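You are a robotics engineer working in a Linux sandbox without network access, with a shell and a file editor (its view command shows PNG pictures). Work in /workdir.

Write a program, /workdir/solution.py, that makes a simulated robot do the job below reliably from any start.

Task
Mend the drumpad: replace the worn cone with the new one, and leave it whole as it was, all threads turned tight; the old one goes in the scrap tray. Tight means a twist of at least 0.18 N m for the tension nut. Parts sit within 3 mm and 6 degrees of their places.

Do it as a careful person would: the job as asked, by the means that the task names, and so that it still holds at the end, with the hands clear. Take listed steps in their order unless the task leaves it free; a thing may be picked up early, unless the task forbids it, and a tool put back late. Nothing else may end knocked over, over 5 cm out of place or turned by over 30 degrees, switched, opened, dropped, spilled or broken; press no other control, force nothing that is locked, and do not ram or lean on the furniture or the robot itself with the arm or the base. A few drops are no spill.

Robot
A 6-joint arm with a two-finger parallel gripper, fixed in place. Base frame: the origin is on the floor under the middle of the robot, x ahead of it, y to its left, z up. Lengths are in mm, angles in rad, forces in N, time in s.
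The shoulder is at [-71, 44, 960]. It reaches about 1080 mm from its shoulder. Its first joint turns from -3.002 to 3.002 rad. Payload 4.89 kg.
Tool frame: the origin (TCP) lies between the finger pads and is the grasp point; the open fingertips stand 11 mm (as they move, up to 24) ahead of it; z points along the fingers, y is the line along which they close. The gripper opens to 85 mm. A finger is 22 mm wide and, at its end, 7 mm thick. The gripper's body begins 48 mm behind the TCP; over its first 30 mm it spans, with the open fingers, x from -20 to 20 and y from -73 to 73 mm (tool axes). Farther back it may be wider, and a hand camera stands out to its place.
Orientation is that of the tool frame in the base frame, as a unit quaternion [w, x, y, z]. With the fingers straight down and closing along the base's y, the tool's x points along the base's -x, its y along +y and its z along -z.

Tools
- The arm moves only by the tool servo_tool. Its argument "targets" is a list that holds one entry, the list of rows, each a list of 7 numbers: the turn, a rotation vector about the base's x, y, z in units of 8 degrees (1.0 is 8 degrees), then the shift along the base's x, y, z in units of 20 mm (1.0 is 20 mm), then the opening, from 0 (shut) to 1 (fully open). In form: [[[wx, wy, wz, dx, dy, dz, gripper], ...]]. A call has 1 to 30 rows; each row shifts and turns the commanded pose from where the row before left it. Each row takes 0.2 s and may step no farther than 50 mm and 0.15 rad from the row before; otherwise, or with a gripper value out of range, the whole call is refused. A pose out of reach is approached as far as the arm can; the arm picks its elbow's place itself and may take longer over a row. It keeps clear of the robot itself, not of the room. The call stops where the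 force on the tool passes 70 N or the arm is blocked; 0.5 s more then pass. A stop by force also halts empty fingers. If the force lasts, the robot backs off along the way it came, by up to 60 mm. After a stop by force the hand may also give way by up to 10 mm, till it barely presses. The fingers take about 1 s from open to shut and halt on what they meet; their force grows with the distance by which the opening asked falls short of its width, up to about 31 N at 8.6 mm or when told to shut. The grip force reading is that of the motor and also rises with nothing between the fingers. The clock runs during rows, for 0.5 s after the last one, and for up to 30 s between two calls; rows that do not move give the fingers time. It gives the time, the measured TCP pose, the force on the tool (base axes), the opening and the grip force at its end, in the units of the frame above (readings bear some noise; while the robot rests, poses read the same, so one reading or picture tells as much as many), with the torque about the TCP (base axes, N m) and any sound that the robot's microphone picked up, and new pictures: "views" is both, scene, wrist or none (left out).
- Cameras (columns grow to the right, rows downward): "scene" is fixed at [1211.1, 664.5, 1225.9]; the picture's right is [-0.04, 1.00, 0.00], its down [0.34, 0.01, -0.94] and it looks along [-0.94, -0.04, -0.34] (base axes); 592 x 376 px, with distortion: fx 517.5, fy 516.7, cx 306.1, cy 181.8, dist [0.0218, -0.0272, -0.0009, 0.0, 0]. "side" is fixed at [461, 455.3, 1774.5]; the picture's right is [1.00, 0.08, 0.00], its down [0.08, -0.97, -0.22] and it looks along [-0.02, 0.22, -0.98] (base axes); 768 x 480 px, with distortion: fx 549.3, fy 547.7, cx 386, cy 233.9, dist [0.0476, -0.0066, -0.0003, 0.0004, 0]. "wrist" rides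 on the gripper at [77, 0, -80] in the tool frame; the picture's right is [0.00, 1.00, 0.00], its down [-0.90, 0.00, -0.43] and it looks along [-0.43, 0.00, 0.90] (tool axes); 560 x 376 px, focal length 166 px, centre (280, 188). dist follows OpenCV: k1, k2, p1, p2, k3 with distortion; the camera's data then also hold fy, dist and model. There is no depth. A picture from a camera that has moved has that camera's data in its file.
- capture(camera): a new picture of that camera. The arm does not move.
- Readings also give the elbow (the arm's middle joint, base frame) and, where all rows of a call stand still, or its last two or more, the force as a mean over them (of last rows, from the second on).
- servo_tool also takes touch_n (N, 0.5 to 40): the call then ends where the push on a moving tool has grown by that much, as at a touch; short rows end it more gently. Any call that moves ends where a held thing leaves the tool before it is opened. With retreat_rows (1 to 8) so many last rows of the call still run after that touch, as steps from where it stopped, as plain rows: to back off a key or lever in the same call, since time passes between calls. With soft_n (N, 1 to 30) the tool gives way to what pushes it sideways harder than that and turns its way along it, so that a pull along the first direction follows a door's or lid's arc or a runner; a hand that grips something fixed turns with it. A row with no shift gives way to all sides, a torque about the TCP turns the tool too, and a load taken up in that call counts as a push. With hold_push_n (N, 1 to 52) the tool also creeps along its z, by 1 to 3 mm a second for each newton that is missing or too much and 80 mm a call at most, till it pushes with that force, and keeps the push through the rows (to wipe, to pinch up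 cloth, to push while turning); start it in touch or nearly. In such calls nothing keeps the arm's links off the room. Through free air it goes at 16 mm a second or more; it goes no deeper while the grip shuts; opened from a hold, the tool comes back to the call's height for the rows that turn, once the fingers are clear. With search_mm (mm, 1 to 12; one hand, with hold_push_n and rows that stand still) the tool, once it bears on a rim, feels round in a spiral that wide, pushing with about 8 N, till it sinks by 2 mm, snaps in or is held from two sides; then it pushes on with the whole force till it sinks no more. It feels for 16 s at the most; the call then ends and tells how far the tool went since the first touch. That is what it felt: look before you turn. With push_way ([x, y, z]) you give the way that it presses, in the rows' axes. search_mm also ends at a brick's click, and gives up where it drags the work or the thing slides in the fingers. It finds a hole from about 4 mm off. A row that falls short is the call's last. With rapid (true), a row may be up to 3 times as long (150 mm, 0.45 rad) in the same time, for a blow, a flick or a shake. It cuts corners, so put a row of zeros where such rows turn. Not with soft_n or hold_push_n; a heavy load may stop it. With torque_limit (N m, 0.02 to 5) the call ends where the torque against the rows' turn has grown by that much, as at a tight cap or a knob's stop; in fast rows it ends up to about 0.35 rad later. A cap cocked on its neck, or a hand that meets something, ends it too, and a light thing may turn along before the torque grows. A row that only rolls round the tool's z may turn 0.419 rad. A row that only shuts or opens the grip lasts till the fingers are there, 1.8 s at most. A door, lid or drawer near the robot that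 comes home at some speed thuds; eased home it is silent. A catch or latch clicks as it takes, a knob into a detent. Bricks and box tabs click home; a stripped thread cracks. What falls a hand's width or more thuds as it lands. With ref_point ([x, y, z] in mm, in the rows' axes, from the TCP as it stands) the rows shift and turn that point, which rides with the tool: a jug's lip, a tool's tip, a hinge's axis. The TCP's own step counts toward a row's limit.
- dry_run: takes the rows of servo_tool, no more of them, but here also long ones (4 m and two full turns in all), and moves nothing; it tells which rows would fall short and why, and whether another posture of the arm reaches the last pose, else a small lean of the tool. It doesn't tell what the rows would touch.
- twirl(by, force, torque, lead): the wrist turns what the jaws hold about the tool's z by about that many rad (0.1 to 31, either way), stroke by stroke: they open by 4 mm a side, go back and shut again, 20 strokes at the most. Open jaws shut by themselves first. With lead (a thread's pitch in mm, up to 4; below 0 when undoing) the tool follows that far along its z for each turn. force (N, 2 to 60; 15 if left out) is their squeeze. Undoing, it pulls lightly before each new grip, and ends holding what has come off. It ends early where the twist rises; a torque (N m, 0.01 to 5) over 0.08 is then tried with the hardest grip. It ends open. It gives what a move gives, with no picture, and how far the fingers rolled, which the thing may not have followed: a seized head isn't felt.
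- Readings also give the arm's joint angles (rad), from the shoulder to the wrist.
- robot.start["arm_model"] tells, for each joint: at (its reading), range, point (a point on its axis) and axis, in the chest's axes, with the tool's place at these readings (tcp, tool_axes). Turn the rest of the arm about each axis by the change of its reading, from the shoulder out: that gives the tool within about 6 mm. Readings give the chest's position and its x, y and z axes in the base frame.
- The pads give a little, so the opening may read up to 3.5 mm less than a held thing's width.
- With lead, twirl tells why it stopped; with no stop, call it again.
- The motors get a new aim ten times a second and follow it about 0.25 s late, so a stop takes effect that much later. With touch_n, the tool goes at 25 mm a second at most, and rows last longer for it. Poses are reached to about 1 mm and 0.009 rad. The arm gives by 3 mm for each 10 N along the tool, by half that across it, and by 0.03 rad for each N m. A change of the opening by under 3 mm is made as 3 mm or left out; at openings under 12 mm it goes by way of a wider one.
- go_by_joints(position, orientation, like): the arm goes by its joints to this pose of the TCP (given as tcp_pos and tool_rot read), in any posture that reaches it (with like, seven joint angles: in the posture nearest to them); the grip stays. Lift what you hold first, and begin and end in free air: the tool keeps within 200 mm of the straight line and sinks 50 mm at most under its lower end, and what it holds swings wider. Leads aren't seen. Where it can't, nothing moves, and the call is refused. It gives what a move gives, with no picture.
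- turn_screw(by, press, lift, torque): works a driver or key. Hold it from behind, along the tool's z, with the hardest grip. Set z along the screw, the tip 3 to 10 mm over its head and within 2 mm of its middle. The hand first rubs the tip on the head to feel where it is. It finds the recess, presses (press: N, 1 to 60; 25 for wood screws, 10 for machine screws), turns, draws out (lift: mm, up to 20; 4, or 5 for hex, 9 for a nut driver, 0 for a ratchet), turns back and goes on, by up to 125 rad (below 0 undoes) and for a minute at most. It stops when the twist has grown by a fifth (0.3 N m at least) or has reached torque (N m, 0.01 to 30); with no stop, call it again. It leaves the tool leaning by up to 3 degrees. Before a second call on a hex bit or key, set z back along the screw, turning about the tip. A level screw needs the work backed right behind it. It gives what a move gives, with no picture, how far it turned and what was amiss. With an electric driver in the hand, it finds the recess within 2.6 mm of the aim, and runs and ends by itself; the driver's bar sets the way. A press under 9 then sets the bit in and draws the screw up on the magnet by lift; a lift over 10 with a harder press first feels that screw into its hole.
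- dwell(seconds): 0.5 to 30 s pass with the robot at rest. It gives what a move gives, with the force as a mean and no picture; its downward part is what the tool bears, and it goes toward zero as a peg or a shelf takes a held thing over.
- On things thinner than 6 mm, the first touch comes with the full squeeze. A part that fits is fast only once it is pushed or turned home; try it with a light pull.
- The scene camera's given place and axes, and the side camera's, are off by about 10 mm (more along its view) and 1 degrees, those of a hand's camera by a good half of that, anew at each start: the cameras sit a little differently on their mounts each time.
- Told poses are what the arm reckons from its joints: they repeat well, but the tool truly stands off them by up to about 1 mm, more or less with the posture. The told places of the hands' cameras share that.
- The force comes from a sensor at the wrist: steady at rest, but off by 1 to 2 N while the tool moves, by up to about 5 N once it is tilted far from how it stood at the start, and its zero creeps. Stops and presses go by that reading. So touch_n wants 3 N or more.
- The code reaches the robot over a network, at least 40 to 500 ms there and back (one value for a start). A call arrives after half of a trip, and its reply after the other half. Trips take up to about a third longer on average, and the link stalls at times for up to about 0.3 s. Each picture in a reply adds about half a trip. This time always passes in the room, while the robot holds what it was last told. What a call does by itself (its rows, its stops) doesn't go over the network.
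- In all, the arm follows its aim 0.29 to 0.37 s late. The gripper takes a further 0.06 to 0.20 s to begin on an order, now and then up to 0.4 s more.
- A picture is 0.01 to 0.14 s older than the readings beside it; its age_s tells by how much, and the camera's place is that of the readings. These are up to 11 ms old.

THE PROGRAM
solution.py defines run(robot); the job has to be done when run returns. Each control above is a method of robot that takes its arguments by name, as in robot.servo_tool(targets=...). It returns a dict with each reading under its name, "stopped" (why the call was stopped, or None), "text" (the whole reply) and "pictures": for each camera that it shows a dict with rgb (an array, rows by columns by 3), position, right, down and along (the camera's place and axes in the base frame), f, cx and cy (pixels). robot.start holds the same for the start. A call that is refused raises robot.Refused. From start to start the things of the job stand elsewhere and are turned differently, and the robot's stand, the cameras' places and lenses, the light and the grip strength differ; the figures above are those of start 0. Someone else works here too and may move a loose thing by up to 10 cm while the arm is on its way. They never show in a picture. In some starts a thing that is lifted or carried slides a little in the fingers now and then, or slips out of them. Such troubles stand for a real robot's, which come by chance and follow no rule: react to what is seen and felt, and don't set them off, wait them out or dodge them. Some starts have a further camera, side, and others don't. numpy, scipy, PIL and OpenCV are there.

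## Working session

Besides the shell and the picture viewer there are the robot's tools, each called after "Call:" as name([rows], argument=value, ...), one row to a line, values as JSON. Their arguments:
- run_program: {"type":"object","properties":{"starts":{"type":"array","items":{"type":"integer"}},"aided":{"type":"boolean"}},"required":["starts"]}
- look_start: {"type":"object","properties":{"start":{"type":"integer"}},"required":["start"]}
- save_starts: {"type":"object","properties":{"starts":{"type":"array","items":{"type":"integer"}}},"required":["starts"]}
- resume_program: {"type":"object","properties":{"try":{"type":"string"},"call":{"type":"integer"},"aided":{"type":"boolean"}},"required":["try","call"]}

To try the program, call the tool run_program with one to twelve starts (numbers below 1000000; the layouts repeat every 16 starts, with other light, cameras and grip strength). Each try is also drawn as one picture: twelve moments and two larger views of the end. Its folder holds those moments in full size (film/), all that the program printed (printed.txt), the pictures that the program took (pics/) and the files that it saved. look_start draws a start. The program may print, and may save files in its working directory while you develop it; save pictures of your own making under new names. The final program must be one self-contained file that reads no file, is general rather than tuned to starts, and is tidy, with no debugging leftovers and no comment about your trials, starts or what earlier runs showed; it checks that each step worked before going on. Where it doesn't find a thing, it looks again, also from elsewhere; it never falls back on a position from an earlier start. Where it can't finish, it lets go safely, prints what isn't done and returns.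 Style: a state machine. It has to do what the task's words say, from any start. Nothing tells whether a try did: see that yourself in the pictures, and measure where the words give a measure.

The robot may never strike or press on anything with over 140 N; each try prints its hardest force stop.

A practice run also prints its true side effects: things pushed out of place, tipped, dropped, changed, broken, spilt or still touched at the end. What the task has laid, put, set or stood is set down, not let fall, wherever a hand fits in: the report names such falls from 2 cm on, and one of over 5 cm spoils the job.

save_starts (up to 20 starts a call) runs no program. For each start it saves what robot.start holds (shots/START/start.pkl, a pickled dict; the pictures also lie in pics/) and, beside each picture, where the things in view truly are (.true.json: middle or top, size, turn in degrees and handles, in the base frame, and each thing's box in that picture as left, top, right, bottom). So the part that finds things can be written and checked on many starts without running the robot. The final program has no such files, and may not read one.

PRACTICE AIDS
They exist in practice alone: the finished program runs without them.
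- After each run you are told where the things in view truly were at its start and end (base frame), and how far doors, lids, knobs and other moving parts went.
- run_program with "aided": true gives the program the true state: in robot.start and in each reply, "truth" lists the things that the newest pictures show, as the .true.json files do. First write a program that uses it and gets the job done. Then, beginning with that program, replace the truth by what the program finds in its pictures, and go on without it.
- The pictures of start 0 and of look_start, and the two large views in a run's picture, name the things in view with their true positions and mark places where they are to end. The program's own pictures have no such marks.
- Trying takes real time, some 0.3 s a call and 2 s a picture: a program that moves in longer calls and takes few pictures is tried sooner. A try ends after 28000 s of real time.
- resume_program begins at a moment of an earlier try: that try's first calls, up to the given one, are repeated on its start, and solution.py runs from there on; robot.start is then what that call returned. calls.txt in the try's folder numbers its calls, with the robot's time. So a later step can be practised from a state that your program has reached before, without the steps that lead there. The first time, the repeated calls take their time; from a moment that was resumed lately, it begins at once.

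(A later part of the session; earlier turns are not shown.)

```bash
cd /workdir && cat src/d_*.py src/e_*.py
```

```text
# ---------------------------------------------------------------- pictures

def fingertips(width):
    """How far the fingertips stand ahead of the TCP."""
    return 23.5 - 12.5 * (width / 85.0) ** 2.2


class View:
    """A picture with its camera. A mount is a correction of the camera: a shift and a turn in its own axes."""

    def __init__(self, picture, mount=None, width=None):
        self.rgb = np.ascontiguousarray(picture["rgb"], np.float32)
        self.light = np.log(self.rgb.mean(2) + 12.0)
        self.told_place = np.array(picture["position"], float)
        self.told_axes = np.array([picture[name] for name in ("right", "down", "along")], float).T
        self.focal = np.array([picture["f"], picture.get("fy", picture["f"])])
        self.middle = np.array([picture["cx"], picture["cy"]])
        self.dist = picture.get("dist", np.zeros(5))
        self.remount(np.zeros(6) if mount is None else mount)
        self.clear = np.ones(self.light.shape, np.float32)
        if width is not None:
            self.hide_fingers(width)

    def remount(self, mount):
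        self.place = self.told_place + self.told_axes @ mount[:3]
        self.axes = self.told_axes @ turn(mount[3:])

    def within(self, origin, axes):
        """The same view in the frame of a thing."""
        other = copy(self)
        other.place, other.axes = (self.place - origin) @ axes, axes.T @ self.axes
        return other

    def hide_fingers(self, width):
        """Marks the part of a wrist picture that the gripper covers."""
        half, tip = width / 2, fingertips(width)
        for side in (-1, 1):
            self.hide([(x, side * y, z) for x in (-12, 12) for y in (half - 1.5, half + 9) for z in (tip + 1, tip - 40)])
            self.hide([(x, side * y, z) for x in (-12, 20)
                       for y, z in ((half + 1, tip - 38), (half + 25, tip - 44), (half / 4 + 70, -95), (6, -95))])
        self.hide([(x, y, z) for x in (-12, 36) for y in (-40, 40) for z in (-57, -85)])

    def hide(self, tool_points):
        local = (np.array(tool_points, float) - CAMERA_PLACE) @ CAMERA_AXES
        self.clear[self.cover(self.told_place + local @ self.told_axes.T)] = 0.0

    def cover(self, points):
        """The pixels that a convex thing covers."""
        mask = np.zeros(self.light.shape, np.uint8)
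        return cv2.fillConvexPoly(mask, cv2.convexHull(np.round(self.pixels(points)).astype(np.int32)), 1) > 0

    def pixels(self, points):
        local = (points - self.place) @ self.axes
        depth = np.maximum(local[..., 2], 1.0)
        x, y = np.clip(local[..., 0] / depth, -2, 2), np.clip(local[..., 1] / depth, -2, 2)
        k1, k2, p1, p2, k3 = self.dist
        r2 = np.minimum(x * x + y * y, 1.0)
        gain = 1 + r2 * (k1 + r2 * (k2 + r2 * k3))
        bent = np.stack([x * gain + 2 * p1 * x * y + p2 * (r2 + 2 * x * x),
                         y * gain + 2 * p2 * x * y + p1 * (r2 + 2 * y * y)], -1)
        return bent * self.focal + self.middle - 0.5

    def on_level(self, pixels, z):
        """Where the rays of wrist camera pixels meet a level plane."""
        rays = at((pixels + 0.5 - self.middle) / self.focal, 1.0) @ self.axes.T
        return self.place + rays * ((z - self.place[2]) / np.minimum(rays[..., 2], -1e-3))[..., None]

    def sample(self, image, points):
        """An image's values at points in space."""
        pixels = self.pixels(points).astype(np.float32).reshape(-1, points.shape[-2], 2)
        values = cv2.remap(image, pixels, None, cv2.INTER_LINEAR, borderMode=cv2.BORDER_CONSTANT, borderValue=0)
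        return values.reshape(points.shape[:-1] + image.shape[2:])

    def sees(self, points):
        return self.sample(self.clear, points) > 0.99

    @cached_property
    def edges(self):
        """The edges as a field of vectors at twice their normals' angle, about 1 long on any clear edge."""
        colour = cv2.GaussianBlur(np.log(self.rgb + 25.0), (0, 0), 0.7)
        down, right = np.gradient(colour, axis=(0, 1))
        field = np.dstack([(right ** 2 - down ** 2).mean(2), (2 * right * down).mean(2)])
        scale = cv2.dilate(length(field), np.ones((5, 5))) + FAINT_EDGE ** 2
        return (field * (cv2.erode(self.clear, np.ones((3, 3))) / scale)[..., None]).astype(np.float32)


def grid(centre, half, step):
    """Level places on a square grid, rows along y and columns along x."""
    ticks = np.arange(-round(half / step), round(half / step) + 1) * step
    return np.stack(np.meshgrid(ticks, ticks), -1) + np.asarray(centre)[:2]


def shifted(image, offset):
    """An image of a grid, read at an offset in cells."""
    matrix = np.array([[1, 0, -offset[0]], [0, 1, -offset[1]]], np.float32)
    return cv2.warpAffine(image, matrix, image.shape[1::-1], borderValue=np.nan)


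def peak(score, places):
    index = np.unravel_index(np.argmax(score), score.shape)
    return places[index], float(score[index])


def ring_score(view, places, z):
    """How much each place of a grid looks like the middle of a dark hoop round a light mesh."""
    step = places[0, 1, 0] - places[0, 0, 0]
    light = np.where(view.sees(at(places, z)), view.sample(view.light, at(places, z)), np.nan).astype(np.float32)
    inside = cv2.GaussianBlur(light, (3, 3), 0)
    contrasts = []
    for way in unit(np.arange(20) * TAU / 20) / step:
        ring = np.fmin(shifted(light, way * (HOOP_RADIUS - 4)), shifted(light, way * (HOOP_RADIUS - 1)))
        contrasts.append(np.minimum(shifted(inside, way * 62), shifted(inside, way * 32)) - ring)
    contrasts = np.sort(np.nan_to_num(np.minimum(contrasts, 0.9)), axis=0)
    return np.maximum(contrasts[1:10].mean(0), 0.0)


def circle(centre, radius, angles):
    return at(centre[:2] + np.asarray(radius)[..., None] * unit(angles), centre[2])


def all_round(count):
    return np.arange(count) * TAU / count


def outline(view, ring, span):
    """Pixels on a ring's outline, within a span of where it is expected, with their weights.

    A ring is a level circle: centre, radius, kind and side. The kind is "lighter" or "darker" (on the outside),
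    "either", or "line" for a thin dark stroke. The side is 1 for the part toward the camera, -1 for the rest, 0 for all.
    """
    centre, radius, kind, side = ring
    angles = all_round(144 if radius > 40 else 48)
    pixel = max((centre - view.place) @ view.axes[:, 2], 30.0) / view.focal[0]
    reach = int(3 * span / pixel) + 9
    points = circle(centre, radius + np.arange(-reach, reach + 1)[None, :] * pixel / 3, angles[:, None])
    light = ndimage.gaussian_filter1d(view.sample(view.light, points), 0.7, axis=0, mode="wrap")
    order = 2 if kind == "line" else 1
    strength = ndimage.gaussian_filter1d(light, 2.4, axis=1, order=order)[:, 8:-8] * 3 ** order
    strength = {"darker": -strength, "either": np.abs(strength)}.get(kind, strength)
    rays, best = np.arange(len(angles)), 1 + np.argmax(strength[:, 1:-1], axis=1)
    before, top, after = (strength[rays, best + k] for k in (-1, 0, 1))
    good = (top > 0.012) & (top > before) & (top > after) & view.sees(points).all(1)
    good &= side * (unit(angles) @ (view.place - centre)[:2] - radius) >= 0
    part = (before - after) / (2 * np.minimum(before + after - 2 * top, -1e-9))
    found = points[rays, best + 8] + part[:, None] * (points[rays, best + 9] - points[rays, best + 8])
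    return view.pixels(found[good]), np.sqrt(np.minimum(top[good] / 0.06, 1.0) / len(angles))


def misfit(view, ring, pixels):
    """How far outline pixels lie off a ring, in pixels, with strays toned down."""
    centre, radius = ring[:2]
    points = view.on_level(pixels, centre[2])
    off = (length(points[:, :2] - centre[:2]) - radius) * view.focal[0] / ((points - view.place) @ view.axes[:, 2])
    return off / (1 + (off / 0.5) ** 2) ** 0.25


def circle_score(view, places, z, radius, kind):
    """How clearly a circle's outline shows round each place of a grid."""
    step = places[0, 1, 0] - places[0, 0, 0]
    pixel = ((at(places.mean((0, 1)), z) - view.place) @ view.axes[:, 2]) / view.focal[0]
    light = np.where(view.sees(at(places, z)), view.sample(view.light, at(places, z)), np.nan).astype(np.float32)
    gap = max(1.2 * pixel, step)
    strengths = []
    for way in unit(all_round(24)) / step:
        inner, outer = shifted(light, way * (radius - gap)), shifted(light, way * (radius + gap))
        strengths.append(np.minimum(inner, outer) - shifted(light, way * radius) if kind == "line" else np.abs(outer - inner))
    return np.nan_to_num(np.clip(strengths, -0.1, 0.25)).mean(0)


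def find_spot(view, near, z, half):
    """The middle of a head whose mesh is at z, by the hoop and then by the small circle, and how clear the hoop is."""
    places = grid(near, half + 100, 2.0)
    rough, score = peak(ring_score(view, places, z + 13) * (length(places - near[:2]) < half), places)
    places = grid(rough, 30, 0.5)
    return peak(circle_score(view, places, z, SPOT_RADIUS, "line") * (length(places - rough) < 12), places)[0], score


class RingFit:
    """Fits values to the outlines of rings in some views. Subclasses give the rings and the views for the values."""

    def __init__(self, views, guess, spread):
        self.views, self.guess, self.spread = views, np.array(guess, float), np.array(spread, float)
        self.values, self.marks = self.guess.copy(), []

    def seen_from(self, values):
        return self.views

    def refine(self, spans, count=None):
        for span in spans:
            self.solve([(v, r, *outline(view, ring, span)) for v, view in enumerate(self.seen_from(self.values))
                        for r, ring in enumerate(self.rings(self.values)[:count])])
        return self

    def misfits(self, values):
        views, rings = self.seen_from(values), self.rings(values)
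        return [misfit(views[v], rings[r], pixels) for v, r, pixels, _ in self.marks]

    def solve(self, marks):
        def residuals(change):
            values = self.guess + change * self.spread
            return np.concatenate([off * mark[3] for off, mark in zip(self.misfits(values), marks)] + [change * 0.1])

        self.marks = marks
        self.values = self.guess + least_squares(residuals, (self.values - self.guess) / self.spread).x * self.spread

    def support(self, *rings):
        """The share of some rings' outline that shows where the fit puts it, as a mean over the views."""
        return sum(np.sum(mark[3][np.abs(off) < 0.55] ** 2)
                   for off, mark in zip(self.misfits(self.values), self.marks) if mark[1] in rings) / len(self.views)


def head_rings(origin):
    """The rings of the hoop and the head, over the point of the table under the drum's middle."""
    return [(origin + UP * MESH_HEIGHT, SPOT_RADIUS, "line", 0),
            (origin + UP * HOOP_TOP, HOOP_RADIUS, "lighter", -1), (origin + UP * RIM_TOP, RIM_RADIUS, "darker", -1)]


def best_third(score, places, centre, angles):
    """The bearing at which three places on the circle of studs score best together."""
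    cells = (centre + STUD_CIRCLE * unit(angles[:, None] + THIRDS) - places[0, 0]) / (places[0, 1, 0] - places[0, 0, 0])
    return angles[np.argmax(ndimage.map_coordinates(score, cells.T[::-1], order=1).sum(0))]


class DrumFit(RingFit):
    """The wrist camera's mount (6 values), the foot of the drum (3) and the bearing of a nut, from several sides."""

    def __init__(self, views, foot):
        super().__init__(views, [0] * 6 + [*foot, 0], [6, 6, 6, 0.012, 0.012, 0.012, 30, 30, 30, 0.1])
        spots = [head_rings(at(find_spot(view, foot, foot[2] + MESH_HEIGHT, 40)[0], foot[2]))[0] for view in views]
        self.solve([(v, 0, *outline(view, spot, 2.0)) for v, (view, spot) in enumerate(zip(views, spots))])
        self.refine((3.0, 2.0), 3)
        places = grid(self.values[6:8], 125, 0.7)
        score = sum(circle_score(view, places, self.values[8] + NUT_TOP, NUT_RADIUS, "either") for view in views)
        self.guess[9] = self.values[9] = best_third(score, places, self.values[6:8], all_round(720)[:240])
        self.refine((2.5, 1.5, 1.2))

    def seen_from(self, values):
        for view in self.views:
            view.remount(values[:6])
        return self.views

    def rings(self, values):
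        tops = circle(values[6:9] + UP * NUT_TOP, STUD_CIRCLE, values[9] + THIRDS)
        return head_rings(values[6:9]) + [(top, NUT_RADIUS, "either", 0) for top in tops]

    def set_table(self, z):
        """Takes a felt height of the table; the pictures alone can't tell it from the camera's height."""
        self.guess[8] = self.values[8] = z
        self.spread[8] = 0.003
        self.solve(self.marks)
        self.refine((1.5,))


class HeadFit(RingFit):
    """The pose of the hoop with the head in it: the middle of the mesh (3 values), the tilt (2) and an ear's bearing."""

    def frame(self, values=None):
        values = self.values if values is None else values
        return values[:3], turn(at(values[3:5], 0.0)) @ turn(UP * values[5])

    def seen_from(self, values):
        return [view.within(*self.frame(values)) for view in self.views]

    def rings(self, values):
        origin = -UP * MESH_HEIGHT
        ears = circle(origin + UP * EAR_TOP, STUD_CIRCLE, THIRDS)
        return (head_rings(origin) + [(origin + UP * HOOP_TOP, RIM_RADIUS + 0.7, "darker", 1)]
                + [(ear, radius, "either", -1) for ear in ears for radius in (HOLE_RADIUS, EAR_RADIUS)])

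    def find_ears(self, span):
        places = grid((0, 0), 118, 0.5)
        score = sum(circle_score(view, places, EAR_TOP - MESH_HEIGHT, radius, "either")
                    for view in self.seen_from(self.values) for radius in (HOLE_RADIUS, EAR_RADIUS))
        self.guess[5] = self.values[5] = self.values[5] + best_third(score, places, 0.0, np.arange(-span, span, 0.004))
        return self.refine((1.5, 1.2))
```

```bash
cd /workdir && cat src/f_*.py src/g_*.py
```

```text
# ---------------------------------------------------------------- the things

def posts(xy, radius, top):
    """Upright cylinders that stand for a thing when poses are planned: x, y, radius and the z of the top."""
    xy = np.reshape(xy, (-1, 2))
    return np.column_stack([xy, np.broadcast_to(radius, len(xy)), np.broadcast_to(top, len(xy))])


def strokes_of(curves):
    return np.vstack([np.stack([curve[:-1], curve[1:]], 1) for curve in curves])


def closed_ring(radius, height):
    return at(radius * unit(np.linspace(0, TAU, int(min(2.5 * radius, 70)) + 4)), height)


class Thing:
    """A rigid thing at a pose. Subclasses give its contour as short strokes and points on its outside, in its own axes."""

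    colour = None

    def __init__(self, name, middle=(0.0, 0.0, 0.0), way=0.0):
        self.name, self.middle, self.axes = name, np.array(middle, float), turn(UP * way)

    def posed(self, middle, axes):
        other = copy(self)
        other.middle, other.axes = middle, axes
        return other

    @property
    def tilt(self):
        return np.arccos(np.clip(self.axes[2, 2], -1, 1))

    @property
    def way(self):
        """The bearing of the x axis; a thing that is not upright leans that way."""
        return bearing(self.axes[:, 1]) - np.pi / 2

    def points(self):
        return self.middle + self.outside() @ self.axes.T

    def match(self, views, shifts=np.zeros((1, 3))):
        """How well the contour lies on edges, with the thing shifted by each of some vectors."""
        score, total = np.zeros(len(shifts)), 0.0
        for view in views:
            strokes = self.middle + self.contour((view.place - self.middle) @ self.axes) @ self.axes.T
            ends = view.pixels(strokes[view.sees(strokes).all(1)]).astype(np.float32)
            if len(ends):
                steps = ends[:, 1] - ends[:, 0]
                moves = (view.pixels(self.middle + shifts) - view.pixels(self.middle)).astype(np.float32)
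                edges = cv2.remap(view.edges, ends.mean(1) + moves[:, None], None, cv2.INTER_LINEAR)
                score -= np.tensordot(edges, unit(2 * bearing(steps)) * length(steps)[:, None], 2)
                total += length(steps).sum()
        return score / np.sqrt((total + 30) * 100 * len(views))

    def adjusted(self, views, half, step, turns=(0.0,)):
        """The best match nearby, shifted on the level and turned, with its score."""
        shifts = at(grid((0, 0), half, step).reshape(-1, 2), 0.0)
        turned = [turn(UP * change) @ self.axes for change in turns]
        scores = np.array([self.posed(self.middle, axes).match(views, shifts) for axes in turned])
        row, column = np.unravel_index(np.argmax(scores), scores.shape)
        return self.posed(self.middle + shifts[column], turned[row]), float(scores[row, column])


class Tray(Thing):
    colour, CLEAR, FAINT = "red", 0.3, 0.25

    @staticmethod
    def rim(half):
        ways = unit(np.linspace(0, TAU, 73))
        return at(half * ways / np.sum(ways ** 12, 1)[:, None] ** (1 / 12), TRAY_TOP)

    def contour(self, eye):
        return strokes_of([self.rim(TRAY_HALF), self.rim(TRAY_HALF - 3)])

    def outside(self):
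        return self.rim(TRAY_HALF - 2)

    def posts(self):
        return posts(self.points()[:, :2], 4, self.middle[2] + TRAY_TOP)

    def contains(self, point):
        return np.abs((point - self.middle) @ self.axes)[:2].max() < TRAY_HALF - 6

    def recognised(self, views, place, half):
        tray = self.posed(place, np.eye(3)).adjusted(views, half, 2.0, all_round(96)[:24])[0]
        return tray.adjusted(views, 3, 0.5, np.arange(-3, 4) * 0.02)


class Piece(Thing):
    """A small turned part that rests at one of some tilts.

    Its profile gives radius and height from the foot up. A hold gives, for one of those tilts, a height on the
    piece's axis, the place of that point between the pads, the width there and the leans of the hand, the best first.
    """

    def __init__(self, name, colour=None):
        super().__init__(name)
        self.colour = colour
        self.radii, self.heights = np.array(self.PROFILE).T
        self.half = self.heights[-1] / 2

    def resting(self, place, tilt=0.0, way=0.0):
        lowest = np.min((self.heights - self.half) * np.cos(tilt) - self.radii * np.sin(tilt))
        return self.posed(place - UP * lowest, turn(UP * way) @ turn([0.0, tilt, 0.0]))

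    def resting_tilt(self):
        return min(self.HOLDS, key=lambda tilt: abs(tilt - self.tilt))

    def lies(self):
        return 0 < self.resting_tilt() < np.pi

    def point(self, height):
        return self.middle + self.axes[:, 2] * (height - self.half)

    def outside(self):
        return np.vstack([at(radius * unit(all_round(12)), height - self.half) for radius, height in self.PROFILE])

    def posts(self):
        middles = np.array([self.point(height) for height in self.heights])
        return posts(middles[:, :2], self.radii + 1, middles[:, 2] + self.radii * np.sin(self.tilt))

    def contour(self, eye):
        eye = eye + UP * self.half
        curves = [closed_ring(*rim) for rim in self.RIMS]
        for (r0, h0), (r1, h1) in zip(self.PROFILE, self.PROFILE[1:]):
            cosine = (r0 + (r1 - r0) / max(h1 - h0, 1e-6) * (eye[2] - h0)) / max(length(eye[:2]), 1e-6)
            for side in (-1, 1) if abs(cosine) < 1 and h1 > h0 else ():
                way = unit(bearing(eye) + side * np.arccos(cosine))
                curves.append(np.linspace(at(r0 * way, h0), at(r1 * way, h1), int((h1 - h0) / 2.5) + 2))
        strokes = strokes_of(curves)
        middles = strokes.mean(1, keepdims=True)
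        rays = middles + (eye - middles) / length(eye - middles)[..., None] * np.arange(1.5, 44, 1.5)[:, None]
        hidden = length(rays[..., :2]) < np.interp(rays[..., 2], self.heights, self.radii, 0, 0) - 0.6
        return strokes[~hidden.any(1)] - UP * self.half

    def fitted(self, views, half):
        turns = np.arange(-3, 4) if self.lies() else np.zeros(1)
        return self.adjusted(views, half, 1.0, turns * 0.1)[0].adjusted(views, 1.5, 0.25, turns * 0.03)

    def recognised(self, views, place, half):
        """The resting pose near a place that matches best, with its score."""
        poses = [self.resting(place, tilt) for tilt in self.HOLDS]
        rough = [pose.adjusted(views, half, 1.5, all_round(24 if pose.lies() else 1))[0] for pose in poses]
        return max((piece.fitted(views, 3) for piece in rough), key=lambda found: found[1])


class Nut(Piece):
    PROFILE = ((7.1, 0.0), (7.1, 24.0), (NUT_RADIUS, 24.0), (NUT_RADIUS, NUT_LENGTH))
    RIMS = ((3.0, 0.0), PROFILE[0], *PROFILE[2:])
    HOLDS = {0.0: (38.0, (0.0, 0.0, 0.0), 25.6, (0.0, 0.14, 0.28, -0.14, -0.28, 0.4, -0.4)),
             1.33: (29.5, (-3.0, 0.0, 15.0), 25.6, (-0.84, -0.72, -0.95, -0.62, -0.3, 0.0, 0.3)),
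             np.pi: (7.5, (-5.0, 0.0, 17.7), 14.2, (0.7, 0.62, 0.3, 0.0, -0.3))}
    LET_GO_TILTS, OPENING, SQUEEZE, CLEAR, FAINT = (0.0, 0.1, 1.55), 46.0, 0.0, 0.17, 0.12


class Cone(Piece):
    PROFILE = RIMS = ((17.5, 0.0), (17.5, 17.0), (5.0, 36.0))
    HOLDS = {0.0: (12.0, (0.0, 0.0, 16.0), 29.0, (0.0, 0.12, 0.22, 0.35, -0.22, 0.5, -0.35, -0.5)),
             np.pi / 2: (10.0, (-3.0, 0.0, 11.5), 29.0, (-0.84, -0.72, -0.6, -0.3, 0.0, 0.3)),
             2.15: (10.0, (-3.0, 0.0, 11.5), 29.0, (-0.95, -0.6, -0.3, 0.0, 0.3))}
    LET_GO_TILTS, OPENING, SQUEEZE, CLEAR, FAINT = (0.0, 0.3, 0.55, np.pi / 2), 50.0, 28.0, 0.25, 0.2


class Head(Thing):
    """The mesh head with the hoop on it. Its middle is that of the mesh, and its x axis points at an ear."""

    CLEAR = 0.6

    def contour(self, eye):
        return strokes_of([closed_ring(SPOT_RADIUS, 0.0), closed_ring(HOOP_RADIUS, HOOP_TOP - MESH_HEIGHT),
                           closed_ring(RIM_RADIUS, RIM_TOP - MESH_HEIGHT)])

    def outside(self):
        return np.vstack([closed_ring(HOOP_RADIUS, HEAD_FOOT - MESH_HEIGHT), closed_ring(45.0, 0.0)[::4],
                          at((STUD_CIRCLE + EAR_RADIUS) * unit(THIRDS), EAR_TOP - MESH_HEIGHT - 4)])

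    def ears(self):
        return self.middle + at(STUD_CIRCLE * unit(THIRDS), 0.0) @ self.axes.T

    def posts(self):
        rim, ears = self.middle + closed_ring(PINCH_RADIUS, HOOP_TOP - MESH_HEIGHT) @ self.axes.T, self.ears()
        return np.vstack([posts(rim[:, :2], 6, rim[:, 2]), posts(ears[:, :2], 10, ears[:, 2]), posts(self.middle[:2], 78, self.middle[2])])

    def covers(self, thing):
        own = self.posts()
        return (cdist(thing.points()[:, :2], own[:, :2]) - own[:, 2]).min() < 3

    def fitted(self, views, spread, ear_span):
        """The pose that fits the outlines best, and how much of the small circle shows there."""
        ear, tilt = split(self.axes @ np.diag([1.0, -1.0, -1.0]))
        fit = HeadFit(views, [*self.middle, *tilt[:2], ear], spread).refine((4, 2.5, 1.5), 4).find_ears(ear_span)
        return self.posed(*fit.frame()), fit.support(0)

    def recognised(self, views, place, half):
        z = place[2] + MESH_HEIGHT - HEAD_FOOT
        middle = max((find_spot(view, place, z, half) for view in views), key=lambda found: found[1])[0]
        return self.posed(at(middle, z), turn(UP * self.way)).fitted(views, [4, 4, 3, 0.03, 0.03, 0.1], TAU / 6)

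    def pinch_pose(self, pinch):
        """The pose of the hand that holds hoop and head beside an ear, with the camera over that ear."""
        third, side = pinch
        way = THIRDS[third] - side * np.pi / 6
        return self.middle + self.axes @ at(PINCH_RADIUS * unit(way), PINCH_HEIGHT - MESH_HEIGHT), self.axes @ attitude(way + side * np.pi / 2)


# ---------------------------------------------------------------- the bench

def find_leaflet(views, centre, table, bearings):
    """The stud behind which the leaflet leans, the distance of its foot and its slant, by where the views agree."""
    across, heights = np.meshgrid(np.arange(-160, 161, 4.0), np.arange(24, 170, 4.0))

    def agreement(plane):
        back, foot, slant = plane
        depth = foot + slant * across + LEAFLET_LEAN * heights
        points = at(centre + across[..., None] * unit(back - np.pi / 2) + depth[..., None] * unit(back), table + heights)
        details = []
        for view in views:
            light = view.sample(view.light, points)
            detail = cv2.GaussianBlur(light, (0, 0), 1.0) - cv2.GaussianBlur(light, (0, 0), 3.0)
            details.append(np.clip(detail, -0.1, 0.1) * cv2.erode(view.sees(points).astype(np.uint8), np.ones((7, 7))))
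        return np.mean(np.sum(details, 0) ** 2 - np.sum(np.square(details), 0))

    back, foot, slant = max(product(bearings, np.arange(112, 260, 7.0), (-0.06, 0.0, 0.06)), key=agreement)
    return max(product([back], foot + np.arange(-6, 7, 2.0), slant + np.arange(-3, 4) * 0.02), key=agreement)


def find_edge(views, centre, table, way):
    """How far the table top goes on from the drum in one direction, as far as the views show."""
    along, outward = np.meshgrid(np.arange(-280, 281, 4.0), np.arange(130, 380, 2.0))
    points = at(centre + outward[..., None] * unit(way) + along[..., None] * unit(way + np.pi / 2), table)
    steps = []
    for view in views:
        colour, seen = cv2.GaussianBlur(np.log(view.sample(view.rgb, points) + 12), (1, 3), 0), view.sees(points)
        steps.append(np.where(seen[4:] & seen[:-4], length(colour[4:] - colour[:-4]), np.nan))
    strength = np.ma.median(np.ma.masked_invalid(np.hstack(steps)), axis=1).filled(0.0)
    return outward[2 + np.argmax(strength), 0] if strength.max() > max(0.1, 3 * np.median(strength)) else outward[-1, 0]


def hand_points(opening):
    """Points on the outside of the fingers, their links, the gripper's body and the camera, in the tool frame."""
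    half, tip = opening / 2, fingertips(opening)
    sections = [(tip, 11, half + 7), (tip - 16, 11, half + 9), (tip - 30, 12, half + 12), (tip - 39, 19, half + 24),
                (tip - 54, 20, half / 2 + 47), (-48, 20, 73), (-70, 20, 73)]
    fingers = [(x * thick, side * (half + (wide - half) * part), z) for z, thick, wide in sections
               for x in (-1, 0, 1) for side in (-1, 1) for part in (0, 0.5, 1)]
    ring = unit(all_round(12))
    return np.vstack([fingers, at(40 * ring, -62.0), at(48 * ring, -130.0), at(55 * ring, -190.0),
                      at(CAMERA_PLACE[:2] + 16 * ring, -66.0), at(CAMERA_PLACE[:2] + 30 * ring, -86.0)])


class Bench:
    """The table, the drum's shell, the leaflet that leans behind it and the things whose places are known."""

    def __init__(self, fit, views):
        self.centre, self.table = fit.values[6:8].copy(), fit.values[8]
        self.back, self.foot, self.slant = find_leaflet(views, self.centre, self.table, fit.values[9] + THIRDS)
        self.left, self.front, self.right = (find_edge(views, self.centre, self.table, self.back + k * np.pi / 2) for k in (1, 2, 3))
        ring = circle(self.point(self.centre), np.array([[140.0], [160.0], [180.0]]), all_round(60))
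        tints = [(np.log(view.sample(view.rgb, ring) + 12) - view.sample(view.light, ring)[..., None])[view.sees(ring)] for view in views]
        self.cast = np.median(np.vstack(tints), axis=0)
        self.build()

    def build(self):
        centre, table, ways = self.centre, self.table, unit(self.back + THIRDS)
        self.frame = np.array([unit(self.back - np.pi / 2), unit(self.back)]).T
        self.studs = dict(zip(NUTS, centre + STUD_CIRCLE * ways))
        self.whole_head = Head("head", self.point(centre, MESH_HEIGHT), self.back)
        self.things = {}
        self.posts = {"cup": posts(centre, 21, table + CUP_TOP), "shell": np.vstack([
            posts(centre + 73 * unit(all_round(60)), 4, table + SHELL_TOP),
            posts([self.beside(x, -100) for x in (-18, 0, 18)], 16, table + 8),
            posts([self.beside(x, 0) for x in range(-60, 61, 12)], 12, table + CUP_FLOOR - 3),
            posts(centre + 86 * ways, 13, table + 46), posts(centre + STUD_CIRCLE * ways, 9, table + HEAD_FOOT),
            posts(centre + STUD_CIRCLE * ways, 4, table + STUD_TOP)])}

    def put(self, thing):
        self.things[thing.name], self.posts[thing.name] = thing, thing.posts()

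    def remove(self, name):
        self.posts.pop(name, None)
        return self.things.pop(name, None)

    def shun(self, xy):
        """Keeps things from being put at a place again."""
        self.posts["shunned"] = np.vstack([self.posts.get("shunned", np.empty((0, 4))), posts(xy[:2], 10, self.table + 5)])

    def taken(self, thing):
        """Whether another thing of the same kind is known to be at a thing's place."""
        return any(type(other) is type(thing) and length(other.middle - thing.middle) < 18 for other in self.things.values())

    def on_stud(self, name, rise):
        return Nut(name).resting(self.point(self.studs[name], NUT_TOP - NUT_LENGTH + rise))

    def in_cup(self, cone):
        return cone.resting(self.point(self.centre, CUP_FLOOR))

    def point(self, xy, height=0.0):
        return at(xy, self.table + height)

    def beside(self, right, back):
        return self.centre + self.frame @ (right, back)

    def before_leaflet(self, points, height=0.0):
        x, y = np.moveaxis((points[..., :2] - self.centre) @ self.frame, -1, 0)
        return self.foot + self.slant * x + LEAFLET_LEAN * height - y

    def inset(self, points):
        """How far places lie inside the table's edges."""
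        x, y = np.moveaxis((points[..., :2] - self.centre) @ self.frame, -1, 0)
        return np.minimum(np.minimum(self.left + x, self.right - x), self.front + y)

    def gaps(self, points, skip=()):
        """How far each point in space is from the nearest thing."""
        others = np.vstack([posts(self.centre, 0, 0)] + [these for name, these in self.posts.items() if name not in skip])
        heights = points[:, 2] - self.table
        apart = cdist(points[:, :2], others[:, :2]) - others[:, 2]
        leaflet = np.maximum(0.89 * self.before_leaflet(points, heights), heights - LEAFLET_TOP)
        return np.minimum(np.maximum(apart, points[:, 2:] - others[:, 3]).min(1), leaflet)

    def floor(self, xy):
        """The point of whatever bears a small thing at a level place."""
        head, tray = self.things.get("head"), self.things.get("tray")
        if head and length(xy[:2] - head.middle[:2]) < RIM_RADIUS:
            return at(xy, head.middle[2])
        if length(xy[:2] - self.centre) < SHELL_RADIUS:
            return self.point(xy, CUP_FLOOR if length(xy[:2] - self.centre) < 16 else SHELL_FLOOR)
        return self.point(xy, TRAY_FLOOR if tray and tray.contains(self.point(xy)) else 0.0)

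    def spots(self, radius, inset, skip=()):
        """Places on the table with the gap that a round thing would have to all else there."""
        places = grid(self.centre, 330, 10.0).reshape(-1, 2)
        gaps = np.minimum(self.gaps(self.point(places), skip), length(places - self.centre) - SHELL_RADIUS) - radius
        free = (gaps > 4) & (self.inset(places) > inset)
        if "tray" in self.things:
            free &= length(places - self.things["tray"].middle[:2]) > TRAY_HALF
        return places[free], gaps[free]

    def bare(self, view):
        """The pixels that show the table top, but for things whose places aren't known."""
        points = view.on_level(np.moveaxis(np.indices(view.light.shape)[::-1], 0, -1), self.table)
        mask = (self.inset(points) > 7) & (self.before_leaflet(points) > 6) & (length(points[..., :2] - self.centre) > SHELL_RADIUS)
        for x, y, radius, top in np.vstack(list(self.posts.values())):
            mask &= ~view.cover(np.vstack([circle(at((x, y), z), radius + 4, all_round(8)) for z in (self.table, top + 2)]))
        if "tray" in self.things:
            mask &= ~view.cover(self.things["tray"].points())
        return mask

    def tinted(self, view, colour):
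        red, green, blue = np.moveaxis(np.log(view.rgb + 12) - self.cast, 2, 0)
        return {"blue": (blue - red > 0.3) & (blue - green > 0.1),
                "red": (red - green > 0.35) & (red - 2 * green + blue > 0.25),
                "ochre": (green - blue > 0.25) & (2 * green > red + blue)}[colour]

    def leads(self, thing, views):
        """Places near which a thing may be, each with how far round it to look."""
        places = grid(self.centre, 400, 2.0)
        points = self.point(places, 18.0)
        if isinstance(thing, Head):
            signs = sum(ring_score(view, places, self.table + HOOP_TOP - HEAD_FOOT) for view in views)
        else:
            marks = [self.tinted(view, thing.colour) if thing.colour else length(view.edges) * self.bare(view) for view in views]
            signs = sum(view.sample(mark.astype(np.float32) * view.clear, points) for view, mark in zip(views, marks))
        signs = ndimage.gaussian_filter(signs * (self.inset(places) > 0) * (self.before_leaflet(places) > 0), 14 if isinstance(thing, Tray) else 4)
        peaks = (signs == ndimage.maximum_filter(signs, 15)) & (signs > 0.15 * signs.max())
        found = [(self.floor(xy) if isinstance(thing, Piece) else self.point(xy), 20) for xy in places[peaks][np.argsort(-signs[peaks])][:6]]
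        if isinstance(thing, Nut):
            found += [(self.floor(self.things[name].middle), half) for name, half in (("head", 66), ("tray", 36)) if name in self.things]
        return found
```

```bash
cd /workdir && sed -n 1,350p src/h_*.py
```

```text
# ---------------------------------------------------------------- the job

class Job:
    """The state machine. Each state does one step, checks it and names the next state.

    An errand names a thing and the state that delivers it once it is in the hand. Trouble leads to the state
    "recover", which has the thing put aside or looked for, so that the errand can begin anew.
    """

    def __init__(self, robot):
        self.robot, self.arm = robot, Arm(robot)
        self.errands = [(name, "put_aside") for name in NUTS] + [("bench", "take_stock"), ("head", "park_head")]
        self.errands += [("worn cone", "scrap_cone"), ("new cone", "seat_cone"), ("head", "fit_head")]
        self.errands += [(name, "start_nut") for name in NUTS[::-1]] + [("bench", "take_stock")]
        self.drum_leads, self.drum_foot, self.first_view = [], None, None
        self.mount, self.bench = np.zeros(6), None
        self.turns = dict.fromkeys(NUTS, 0.0)
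        self.missing, self.just_found = {}, None
        self.held, self.grasp = None, None
        self.pinch, self.head_aside = None, None

    # ------------------------------------------------------------ moving and looking

    def view(self):
        picture = self.robot.capture(camera="wrist")["pictures"]["wrist"]
        return View(picture, self.mount, self.arm.width)

    def over_table(self, place, axes, opening):
        """How far the hand stays above the table at a pose, apart from the fingers' ends."""
        hand = hand_points(opening)
        return place[2] + (hand[hand[:, 2] < -20] @ axes[2]).min() - self.bench.table - 6

    def room(self, place, axes, opening, skip=()):
        """How far the hand and the wrist are from the nearest thing at a pose."""
        bench, housings = self.bench, self.arm.housings(place, axes)
        wrist_room = np.minimum(bench.gaps(housings), np.maximum(housings[:, 2] - bench.table, -bench.inset(housings))) - 70
        return min(bench.gaps(place + hand_points(opening) @ axes.T, skip).min(), self.over_table(place, axes, opening), wrist_room.min())

    def clear(self, place, axes):
        load_room = self.bench.gaps(self.load_at(place, axes).points()).min() if self.held else np.inf
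        return load_room > 16 and self.room(place, axes, max(self.arm.width, self.arm.opening)) > 9

    def travel(self, goal, axes):
        """Goes up, across and down to a pose, and carries a load no higher than it has to."""
        arm = self.arm
        pivot = self.grasp[0] if self.held else np.zeros(3)
        stops = [(arm.aim, arm.aim_axes), (goal, axes)]
        if length(goal[:2] - arm.aim[:2]) > 6 or length(turn_between(arm.aim_axes, axes)) > 0.2:
            for z in self.bench.table + np.arange(CARRY_HEIGHT if self.held else TRAVEL_HEIGHT, SAFE_HEIGHT + 60, 10):
                tops = [(arm.within_reach(at(place, z), way) if place[2] < z else place, way) for place, way in stops]
                if all(self.clear(*pose) for pose in tops + arm.line(*tops, 12.0, pivot)):
                    break
            else:
                raise Trouble("the hand has no free way")
            stops[1:1] = [top for top, stop in zip(tops, stops) if top[0][2] > stop[0][2]]
        poses = []
        for start, end in zip(stops, stops[1:]):
            poses += arm.line(start, end, 35.0, pivot) + [end] * (0 if end is stops[-1] else 2)
        arm.follow(poses)

    def look_from(self, xy, height, wrist):
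        arm = self.arm
        arm.opening = arm.opening if self.held else 85.0
        axes = attitude(arm.heading_for(xy, wrist))
        place = arm.within_reach(self.bench.point(xy, height), axes)
        while not self.clear(place, axes) and place[2] < self.bench.table + SAFE_HEIGHT:
            place = arm.within_reach(place + at(-8 * unit(self.bench.back), 8.0), axes)
        self.travel(place, axes)
        return self.view()

    def look_round(self, xy, height, wrists=(-1.57, 1.57)):
        return [self.look_from(xy, height, wrist) for wrist in sorted(wrists, reverse=bool(self.arm.wrist > 0))]

    def confirm(self, thing, views, half):
        """A thing as the views show it close to its pose, or None."""
        seen, score = thing.adjusted(views, half, half / 16)
        self.note("confirm", thing.name, len(views), seen.middle - thing.middle, score)
        return seen if score > thing.FAINT and np.abs(seen.middle - thing.middle).max() < 0.9 * half else None

    def feel_top(self, top, span):
        """The height at which the shut fingers meet a thing's top, within a span of where it is expected."""
        arm = self.arm
        arm.settle(top + UP * (fingertips(0) + span), arm.aim_axes, 1.0)
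        touched = arm.feel(top[2] + fingertips(0) - span, 3.5, 1.2)
        z = arm.place[2] - fingertips(0)
        arm.move(arm.aim + UP * 30)
        if not touched:
            raise Trouble("the fingers feel nothing where something should be")
        return z

    # ------------------------------------------------------------ holding

    def load_at(self, place, axes):
        return self.held.posed(place + axes @ self.grasp[0], axes @ self.grasp[1])

    def hand_for(self, load):
        axes = load.axes @ self.grasp[1].T
        return load.middle - axes @ self.grasp[0], axes

    def hold(self, thing):
        self.bench.remove(thing.name)
        self.turns.pop(thing.name, None)
        self.held, self.grasp = thing, ((thing.middle - self.arm.place) @ self.arm.axes, self.arm.axes.T @ thing.axes)

    def check_grip(self):
        if not self.arm.holds():
            raise Trouble("the %s left the fingers" % self.held.name)

    def lower(self, place, axes, above):
        """Takes the open hand down to a grip from some way above it."""
        self.arm.settle(place + UP * above, axes)
        if self.arm.feel(place[2], 6.0, 4.5):
            raise Trouble("the fingers met something on their way down")
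        self.arm.trust_reading()
        self.arm.settle(place, axes, 0.6)

    def carry(self, load, above):
        """Takes the held thing to some way above a pose."""
        place, axes = self.hand_for(load)
        self.travel(self.arm.within_reach(place + UP * above, axes, 2.0), axes)
        self.check_grip()

    def set_down(self, load, above, below):
        """Lowers the held thing until it touches, and says how far above the expected height that was."""
        place, axes = self.hand_for(load)
        self.arm.settle(place + UP * above, axes, 0.4)
        touched = self.arm.feel(place[2] - below, 3.5, 1.2)
        if touched and self.arm.place[2] > place[2] + above - 1:
            touched = self.arm.feel(place[2] - below, 3.5, 1.2)
        self.note("down", load.name, touched, self.arm.place - place, self.arm.width)
        self.check_grip()
        if not touched:
            raise Trouble("nothing bears the %s" % self.held.name)
        return self.arm.place[2] - place[2]

    def release(self, thing, opening, rise):
        self.arm.grip(opening)
        self.held = None
        self.bench.put(thing)
        self.arm.trust_reading()
        self.arm.move(self.arm.within_reach(self.arm.aim + UP * rise, self.arm.aim_axes, 2.0), step=15.0)

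    # ------------------------------------------------------------ getting to know the bench

    def find_drum(self):
        arm = self.arm
        if not self.drum_leads:
            places = grid(arm.base, 1100, 4.0)
            cameras = [View(picture) for name, picture in self.robot.start["pictures"].items() if name != "wrist"]
            score = sum(ndimage.maximum_filter(ring_score(view, places, USUAL_TABLE + 73), 13) for view in cameras)
            score = ndimage.uniform_filter(score, 13) * (length(places - arm.base) > arm.STAND_RADIUS)
            for _ in range(4):
                self.drum_leads.append(peak(score, places)[0])
                score *= length(places - self.drum_leads[-1]) > 150
        near = self.drum_leads.pop(0)
        arm.opening = 85.0
        radius, z = max(length(arm.place[:2] - arm.base), 530.0), max(arm.place[2], USUAL_TABLE + SAFE_HEIGHT)
        arm.move(arm.within_reach(at(arm.place, z), arm.aim_axes))
        arm.move(arm.within_reach(at(arm.base + radius * unit(bearing(arm.place[:2] - arm.base)), z), arm.aim_axes))
        stand = arm.base + min(radius, 750.0) * unit(bearing(near - arm.base))
        arm.swing(at(stand, z), attitude(arm.heading_for(stand, -np.pi / 2)))
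        self.mount = np.zeros(6)
        self.first_view = self.view()
        middle, score = find_spot(self.first_view, near, USUAL_TABLE + MESH_HEIGHT, 140)
        if score < 0.3:
            raise Trouble("the drum is not in view")
        self.drum_leads.insert(0, middle)
        self.drum_foot = at(middle, USUAL_TABLE)
        return "measure_drum"

    def measure_drum(self):
        arm, foot = self.arm, self.drum_foot
        home = arm.homeward(foot)
        views = []
        for way, offset, height, wrist in ((0, 40, 320, -1.57), (0, 40, 320, 1.57), (1.57, 90, 205, 1.57),
                                           (0, -25, 160, 0.0), (-1.57, 90, 205, -1.57), (0, 60, 175, -2.6)):
            xy = foot[:2] + offset * unit(home + way)
            axes = attitude(arm.heading_for(xy, wrist))
            arm.move(arm.within_reach(at(xy, foot[2] + height), axes), axes)
            views.append(self.view())
        fit = DrumFit(views, foot)
        self.note("drum", fit.values, fit.support(0), fit.support(3, 4, 5))
        if fit.support(0) < 0.3 or fit.support(3, 4, 5) < 0.9:
            raise Trouble("the drum's outline is not clear")
        top = min((ring[0] for ring in fit.rings(fit.values)[3:]), key=lambda top: length(top[:2] - arm.base))
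        arm.opening = 0.0
        arm.move(top + UP * 60, attitude(arm.heading_for(top, -2.6)))
        fit.set_table(self.feel_top(top, 20.0) - NUT_TOP)
        self.mount = fit.values[:6]
        self.first_view.remount(self.mount)
        bench = self.bench = Bench(fit, [self.first_view] + views)
        self.note("bench", bench.table, bench.foot, bench.slant, bench.left, bench.front, bench.right)
        for thing in (bench.whole_head, bench.in_cup(Cone("worn cone", "ochre")), *(bench.on_stud(name, 0.0) for name in NUTS)):
            bench.put(thing)
        for thing in (Tray("tray", bench.point(bench.centre)), Cone("new cone", "blue").resting(bench.point(bench.centre))):
            found, score = self.sightings(thing, views[:2])[0]
            self.note("first", found.name, found.middle, score)
            bench.put(found)
            if score < thing.CLEAR:
                self.lose(found)
        return "choose"

    def sightings(self, thing, views):
        """Poses that a thing may have, each with its score, the best first."""
        found = [thing.recognised(views, place, half) for place, half in self.bench.leads(thing, views)]
        return sorted([sighting for sighting in found if not self.bench.taken(sighting[0])] + [(thing, -1.0)], key=lambda sighting: -sighting[1])

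    def search(self):
        """Looks for a missing thing, first where it was and then from other places, and takes a close look at what turns up."""
        bench, thing = self.bench, next(iter(self.missing.values()))
        for xy in (thing.middle[:2], bench.beside(-150, -20), bench.beside(20, -110), bench.beside(140, 30)):
            views = self.look_round(xy, SEARCH_HEIGHT)
            if thing.name in NUTS and max(bench.on_stud(thing.name, rise).fitted(views, 1)[1] for rise in (0, THREAD_LENGTH)) > 2 * thing.CLEAR:
                self.turns[thing.name] = THREAD_LENGTH / PITCH
                return self.found(bench.on_stud(thing.name, THREAD_LENGTH))
            for rough, score in self.sightings(thing, views)[:2]:
                self.note("lead", rough.name, rough.middle, rough.tilt, score)
                if score > thing.CLEAR / 2:
                    place = bench.floor(rough.middle) if isinstance(thing, Piece) else bench.point(rough.middle)
                    found, score = rough.recognised(self.look_round(place, TRAVEL_HEIGHT, (-2.1, 0.0, 2.1)), place, 15)
                    self.note("close", found.middle, found.tilt, found.way, score)
                    if score > thing.CLEAR and not bench.taken(found):
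                        return self.found(found)
        raise Trouble("the %s is nowhere to be seen" % thing.name)

    def take_stock(self):
        """Checks that the loose things on the table are still where they were left."""
        bench = self.bench
        loose = [thing for thing in bench.things.values() if length(thing.middle[:2] - bench.centre) > SHELL_RADIUS and thing.name not in self.turns]
        views = self.look_round(np.mean([thing.middle for thing in loose], axis=0), SEARCH_HEIGHT)
        for thing in loose:
            if not self.confirm(thing, views, 5):
                self.lose(thing)
        return self.done()

    # ------------------------------------------------------------ keeping track

    def lose(self, thing):
        self.bench.remove(thing.name)
        self.turns.pop(thing.name, None)
        self.missing[thing.name] = thing
        return "choose"

    def found(self, thing):
        del self.missing[thing.name]
        self.bench.put(thing)
        self.just_found = thing.name
        return "choose"

    def done(self):
        del self.errands[0]
        return "choose"

    def scrapped(self):
        return self.bench.things["tray"].contains(self.bench.things["worn cone"].middle)

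    def choose(self):
        if self.missing:
            return "search"
        if not self.errands:
            if self.scrapped():
                return "withdraw"
            self.errands.append(("worn cone", "scrap_cone"))
        name, delivery = self.errands[0]
        if self.held or name == "bench":
            return delivery
        if name == "head":
            return "make_room" if delivery == "park_head" else "take_head"
        if name in self.turns:
            return "undo_nut" if delivery == "put_aside" else "drive_nut"
        if delivery == "scrap_cone" and self.scrapped():
            return self.done()
        if self.bench.things[name].resting_tilt() and delivery != "put_aside":
            self.errands.insert(0, (name, "put_aside"))
        return "take_piece"

    # ------------------------------------------------------------ loose nuts and cones

    def grips(self, piece, best_lean=None):
        """Poses of the hand that can take a piece, each with its merit and with the piece as the hand sees it."""
        arm, bench = self.arm, self.bench
        height, between_pads, _, leans = piece.HOLDS[piece.resting_tilt()]
        leans = (best_lean, *leans) if best_lean else leans
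        in_cup = length(piece.middle[:2] - bench.centre) < 5 and piece.middle[2] < bench.table + HEAD_FOOT
        target = piece.point(height) + UP * (4.5 if in_cup else 0.0)
        headings = piece.way + np.array([np.pi, 0.0]) if piece.lies() else arm.heading_for(target, np.arange(-14, 15) * 0.2)
        for lean, (index, heading) in product(leans, enumerate(headings)):
            backward = piece.lies() and index > 0
            axes = leaning(heading, lean)
            place = target - axes @ between_pads
            if not (backward and lean < -0.4) and arm.reaches(place, axes, 45):
                room = self.room(place, axes, piece.OPENING, (piece.name, "cup") if in_cup else (piece.name,))
                merit = min(room, 14) - 14 * abs(lean - leans[0]) - 5 * backward - 0.2 * abs(arm.wrist_for(place, axes) - arm.wrist)
                if room > -3:
                    way = piece.way if piece.lies() else heading
                    yield merit, place, axes, piece.posed(piece.middle, turn(UP * (way - piece.way)) @ piece.axes)

    def take_piece(self):
        arm, (name, delivery) = self.arm, self.errands[0]
        grips = list(self.grips(self.bench.things[name], self.stroke(name)[0] if delivery == "start_nut" else None))
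        if not grips:
            raise Trouble("the hand has no room at the %s" % name)
        merit, place, axes, piece = max(grips, key=lambda grip: grip[0])
        self.note("grip", name, merit, lean_of(axes), piece.tilt)
        above = piece.points()[:, 2].max() + 6 - (place + hand_points(piece.OPENING) @ axes.T)[:, 2].min()
        arm.opening = piece.OPENING
        self.travel(place + UP * above, axes)
        arm.settle(place + UP * above, axes, 1.0)
        if name != self.just_found:
            seen = self.confirm(piece, [self.view()], 4)
            if not seen:
                return self.lose(piece)
            place, piece = place + (seen.middle - piece.middle) / 2, piece.posed((seen.middle + piece.middle) / 2, piece.axes)
        self.just_found = None
        self.lower(place, axes, above)
        arm.grip(piece.SQUEEZE)
        if not arm.holds() or abs(arm.width - piece.HOLDS[piece.resting_tilt()][2]) > 4.5:
            raise Trouble("the grip on the %s reads %.1f mm" % (name, arm.width))
        self.hold(piece.posed(piece.middle - arm.axes[:, 1] * ((piece.middle - arm.place) @ arm.axes[:, 1]), piece.axes))
        arm.move(arm.aim + UP * 14, step=7.0)
        self.check_grip()
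        return delivery

    def ways_to_put(self, place, tilt, least_room, skip=()):
        """Poses in which the held piece can be let go at a place, the best first."""
        ways = []
        for way in all_round(30):
            load = self.held.resting(place, tilt, way)
            pose = self.hand_for(load)
            room = self.room(*pose, self.held.OPENING, skip) if self.arm.reaches(*pose, 50) else -np.inf
            if room > least_room:
                ways.append((0.5 * abs(self.arm.wrist_for(*pose) - self.arm.wrist) - min(room, 16), load))
        return [load for _, load in sorted(ways, key=lambda way: way[0])]

    def upright_at(self, place, skip=()):
        ways = self.ways_to_put(place, 0.0, -3, skip)
        if not ways:
            raise Trouble("the hand has no room to put the %s" % self.held.name)
        return ways[0]

    def spot_aside(self):
        """The pose in which to let the held piece go on the table, and the pose in which it comes to rest there.

        The piece ends upright if this grip allows it, and else so that the next grip gets further.
        """
        bench, piece = self.bench, self.held
        places, gaps = bench.spots(18, 32)
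        cost = length(places - self.arm.place[:2]) / 8 - np.minimum(gaps, 36) - np.minimum(bench.inset(places), 70) / 3
```

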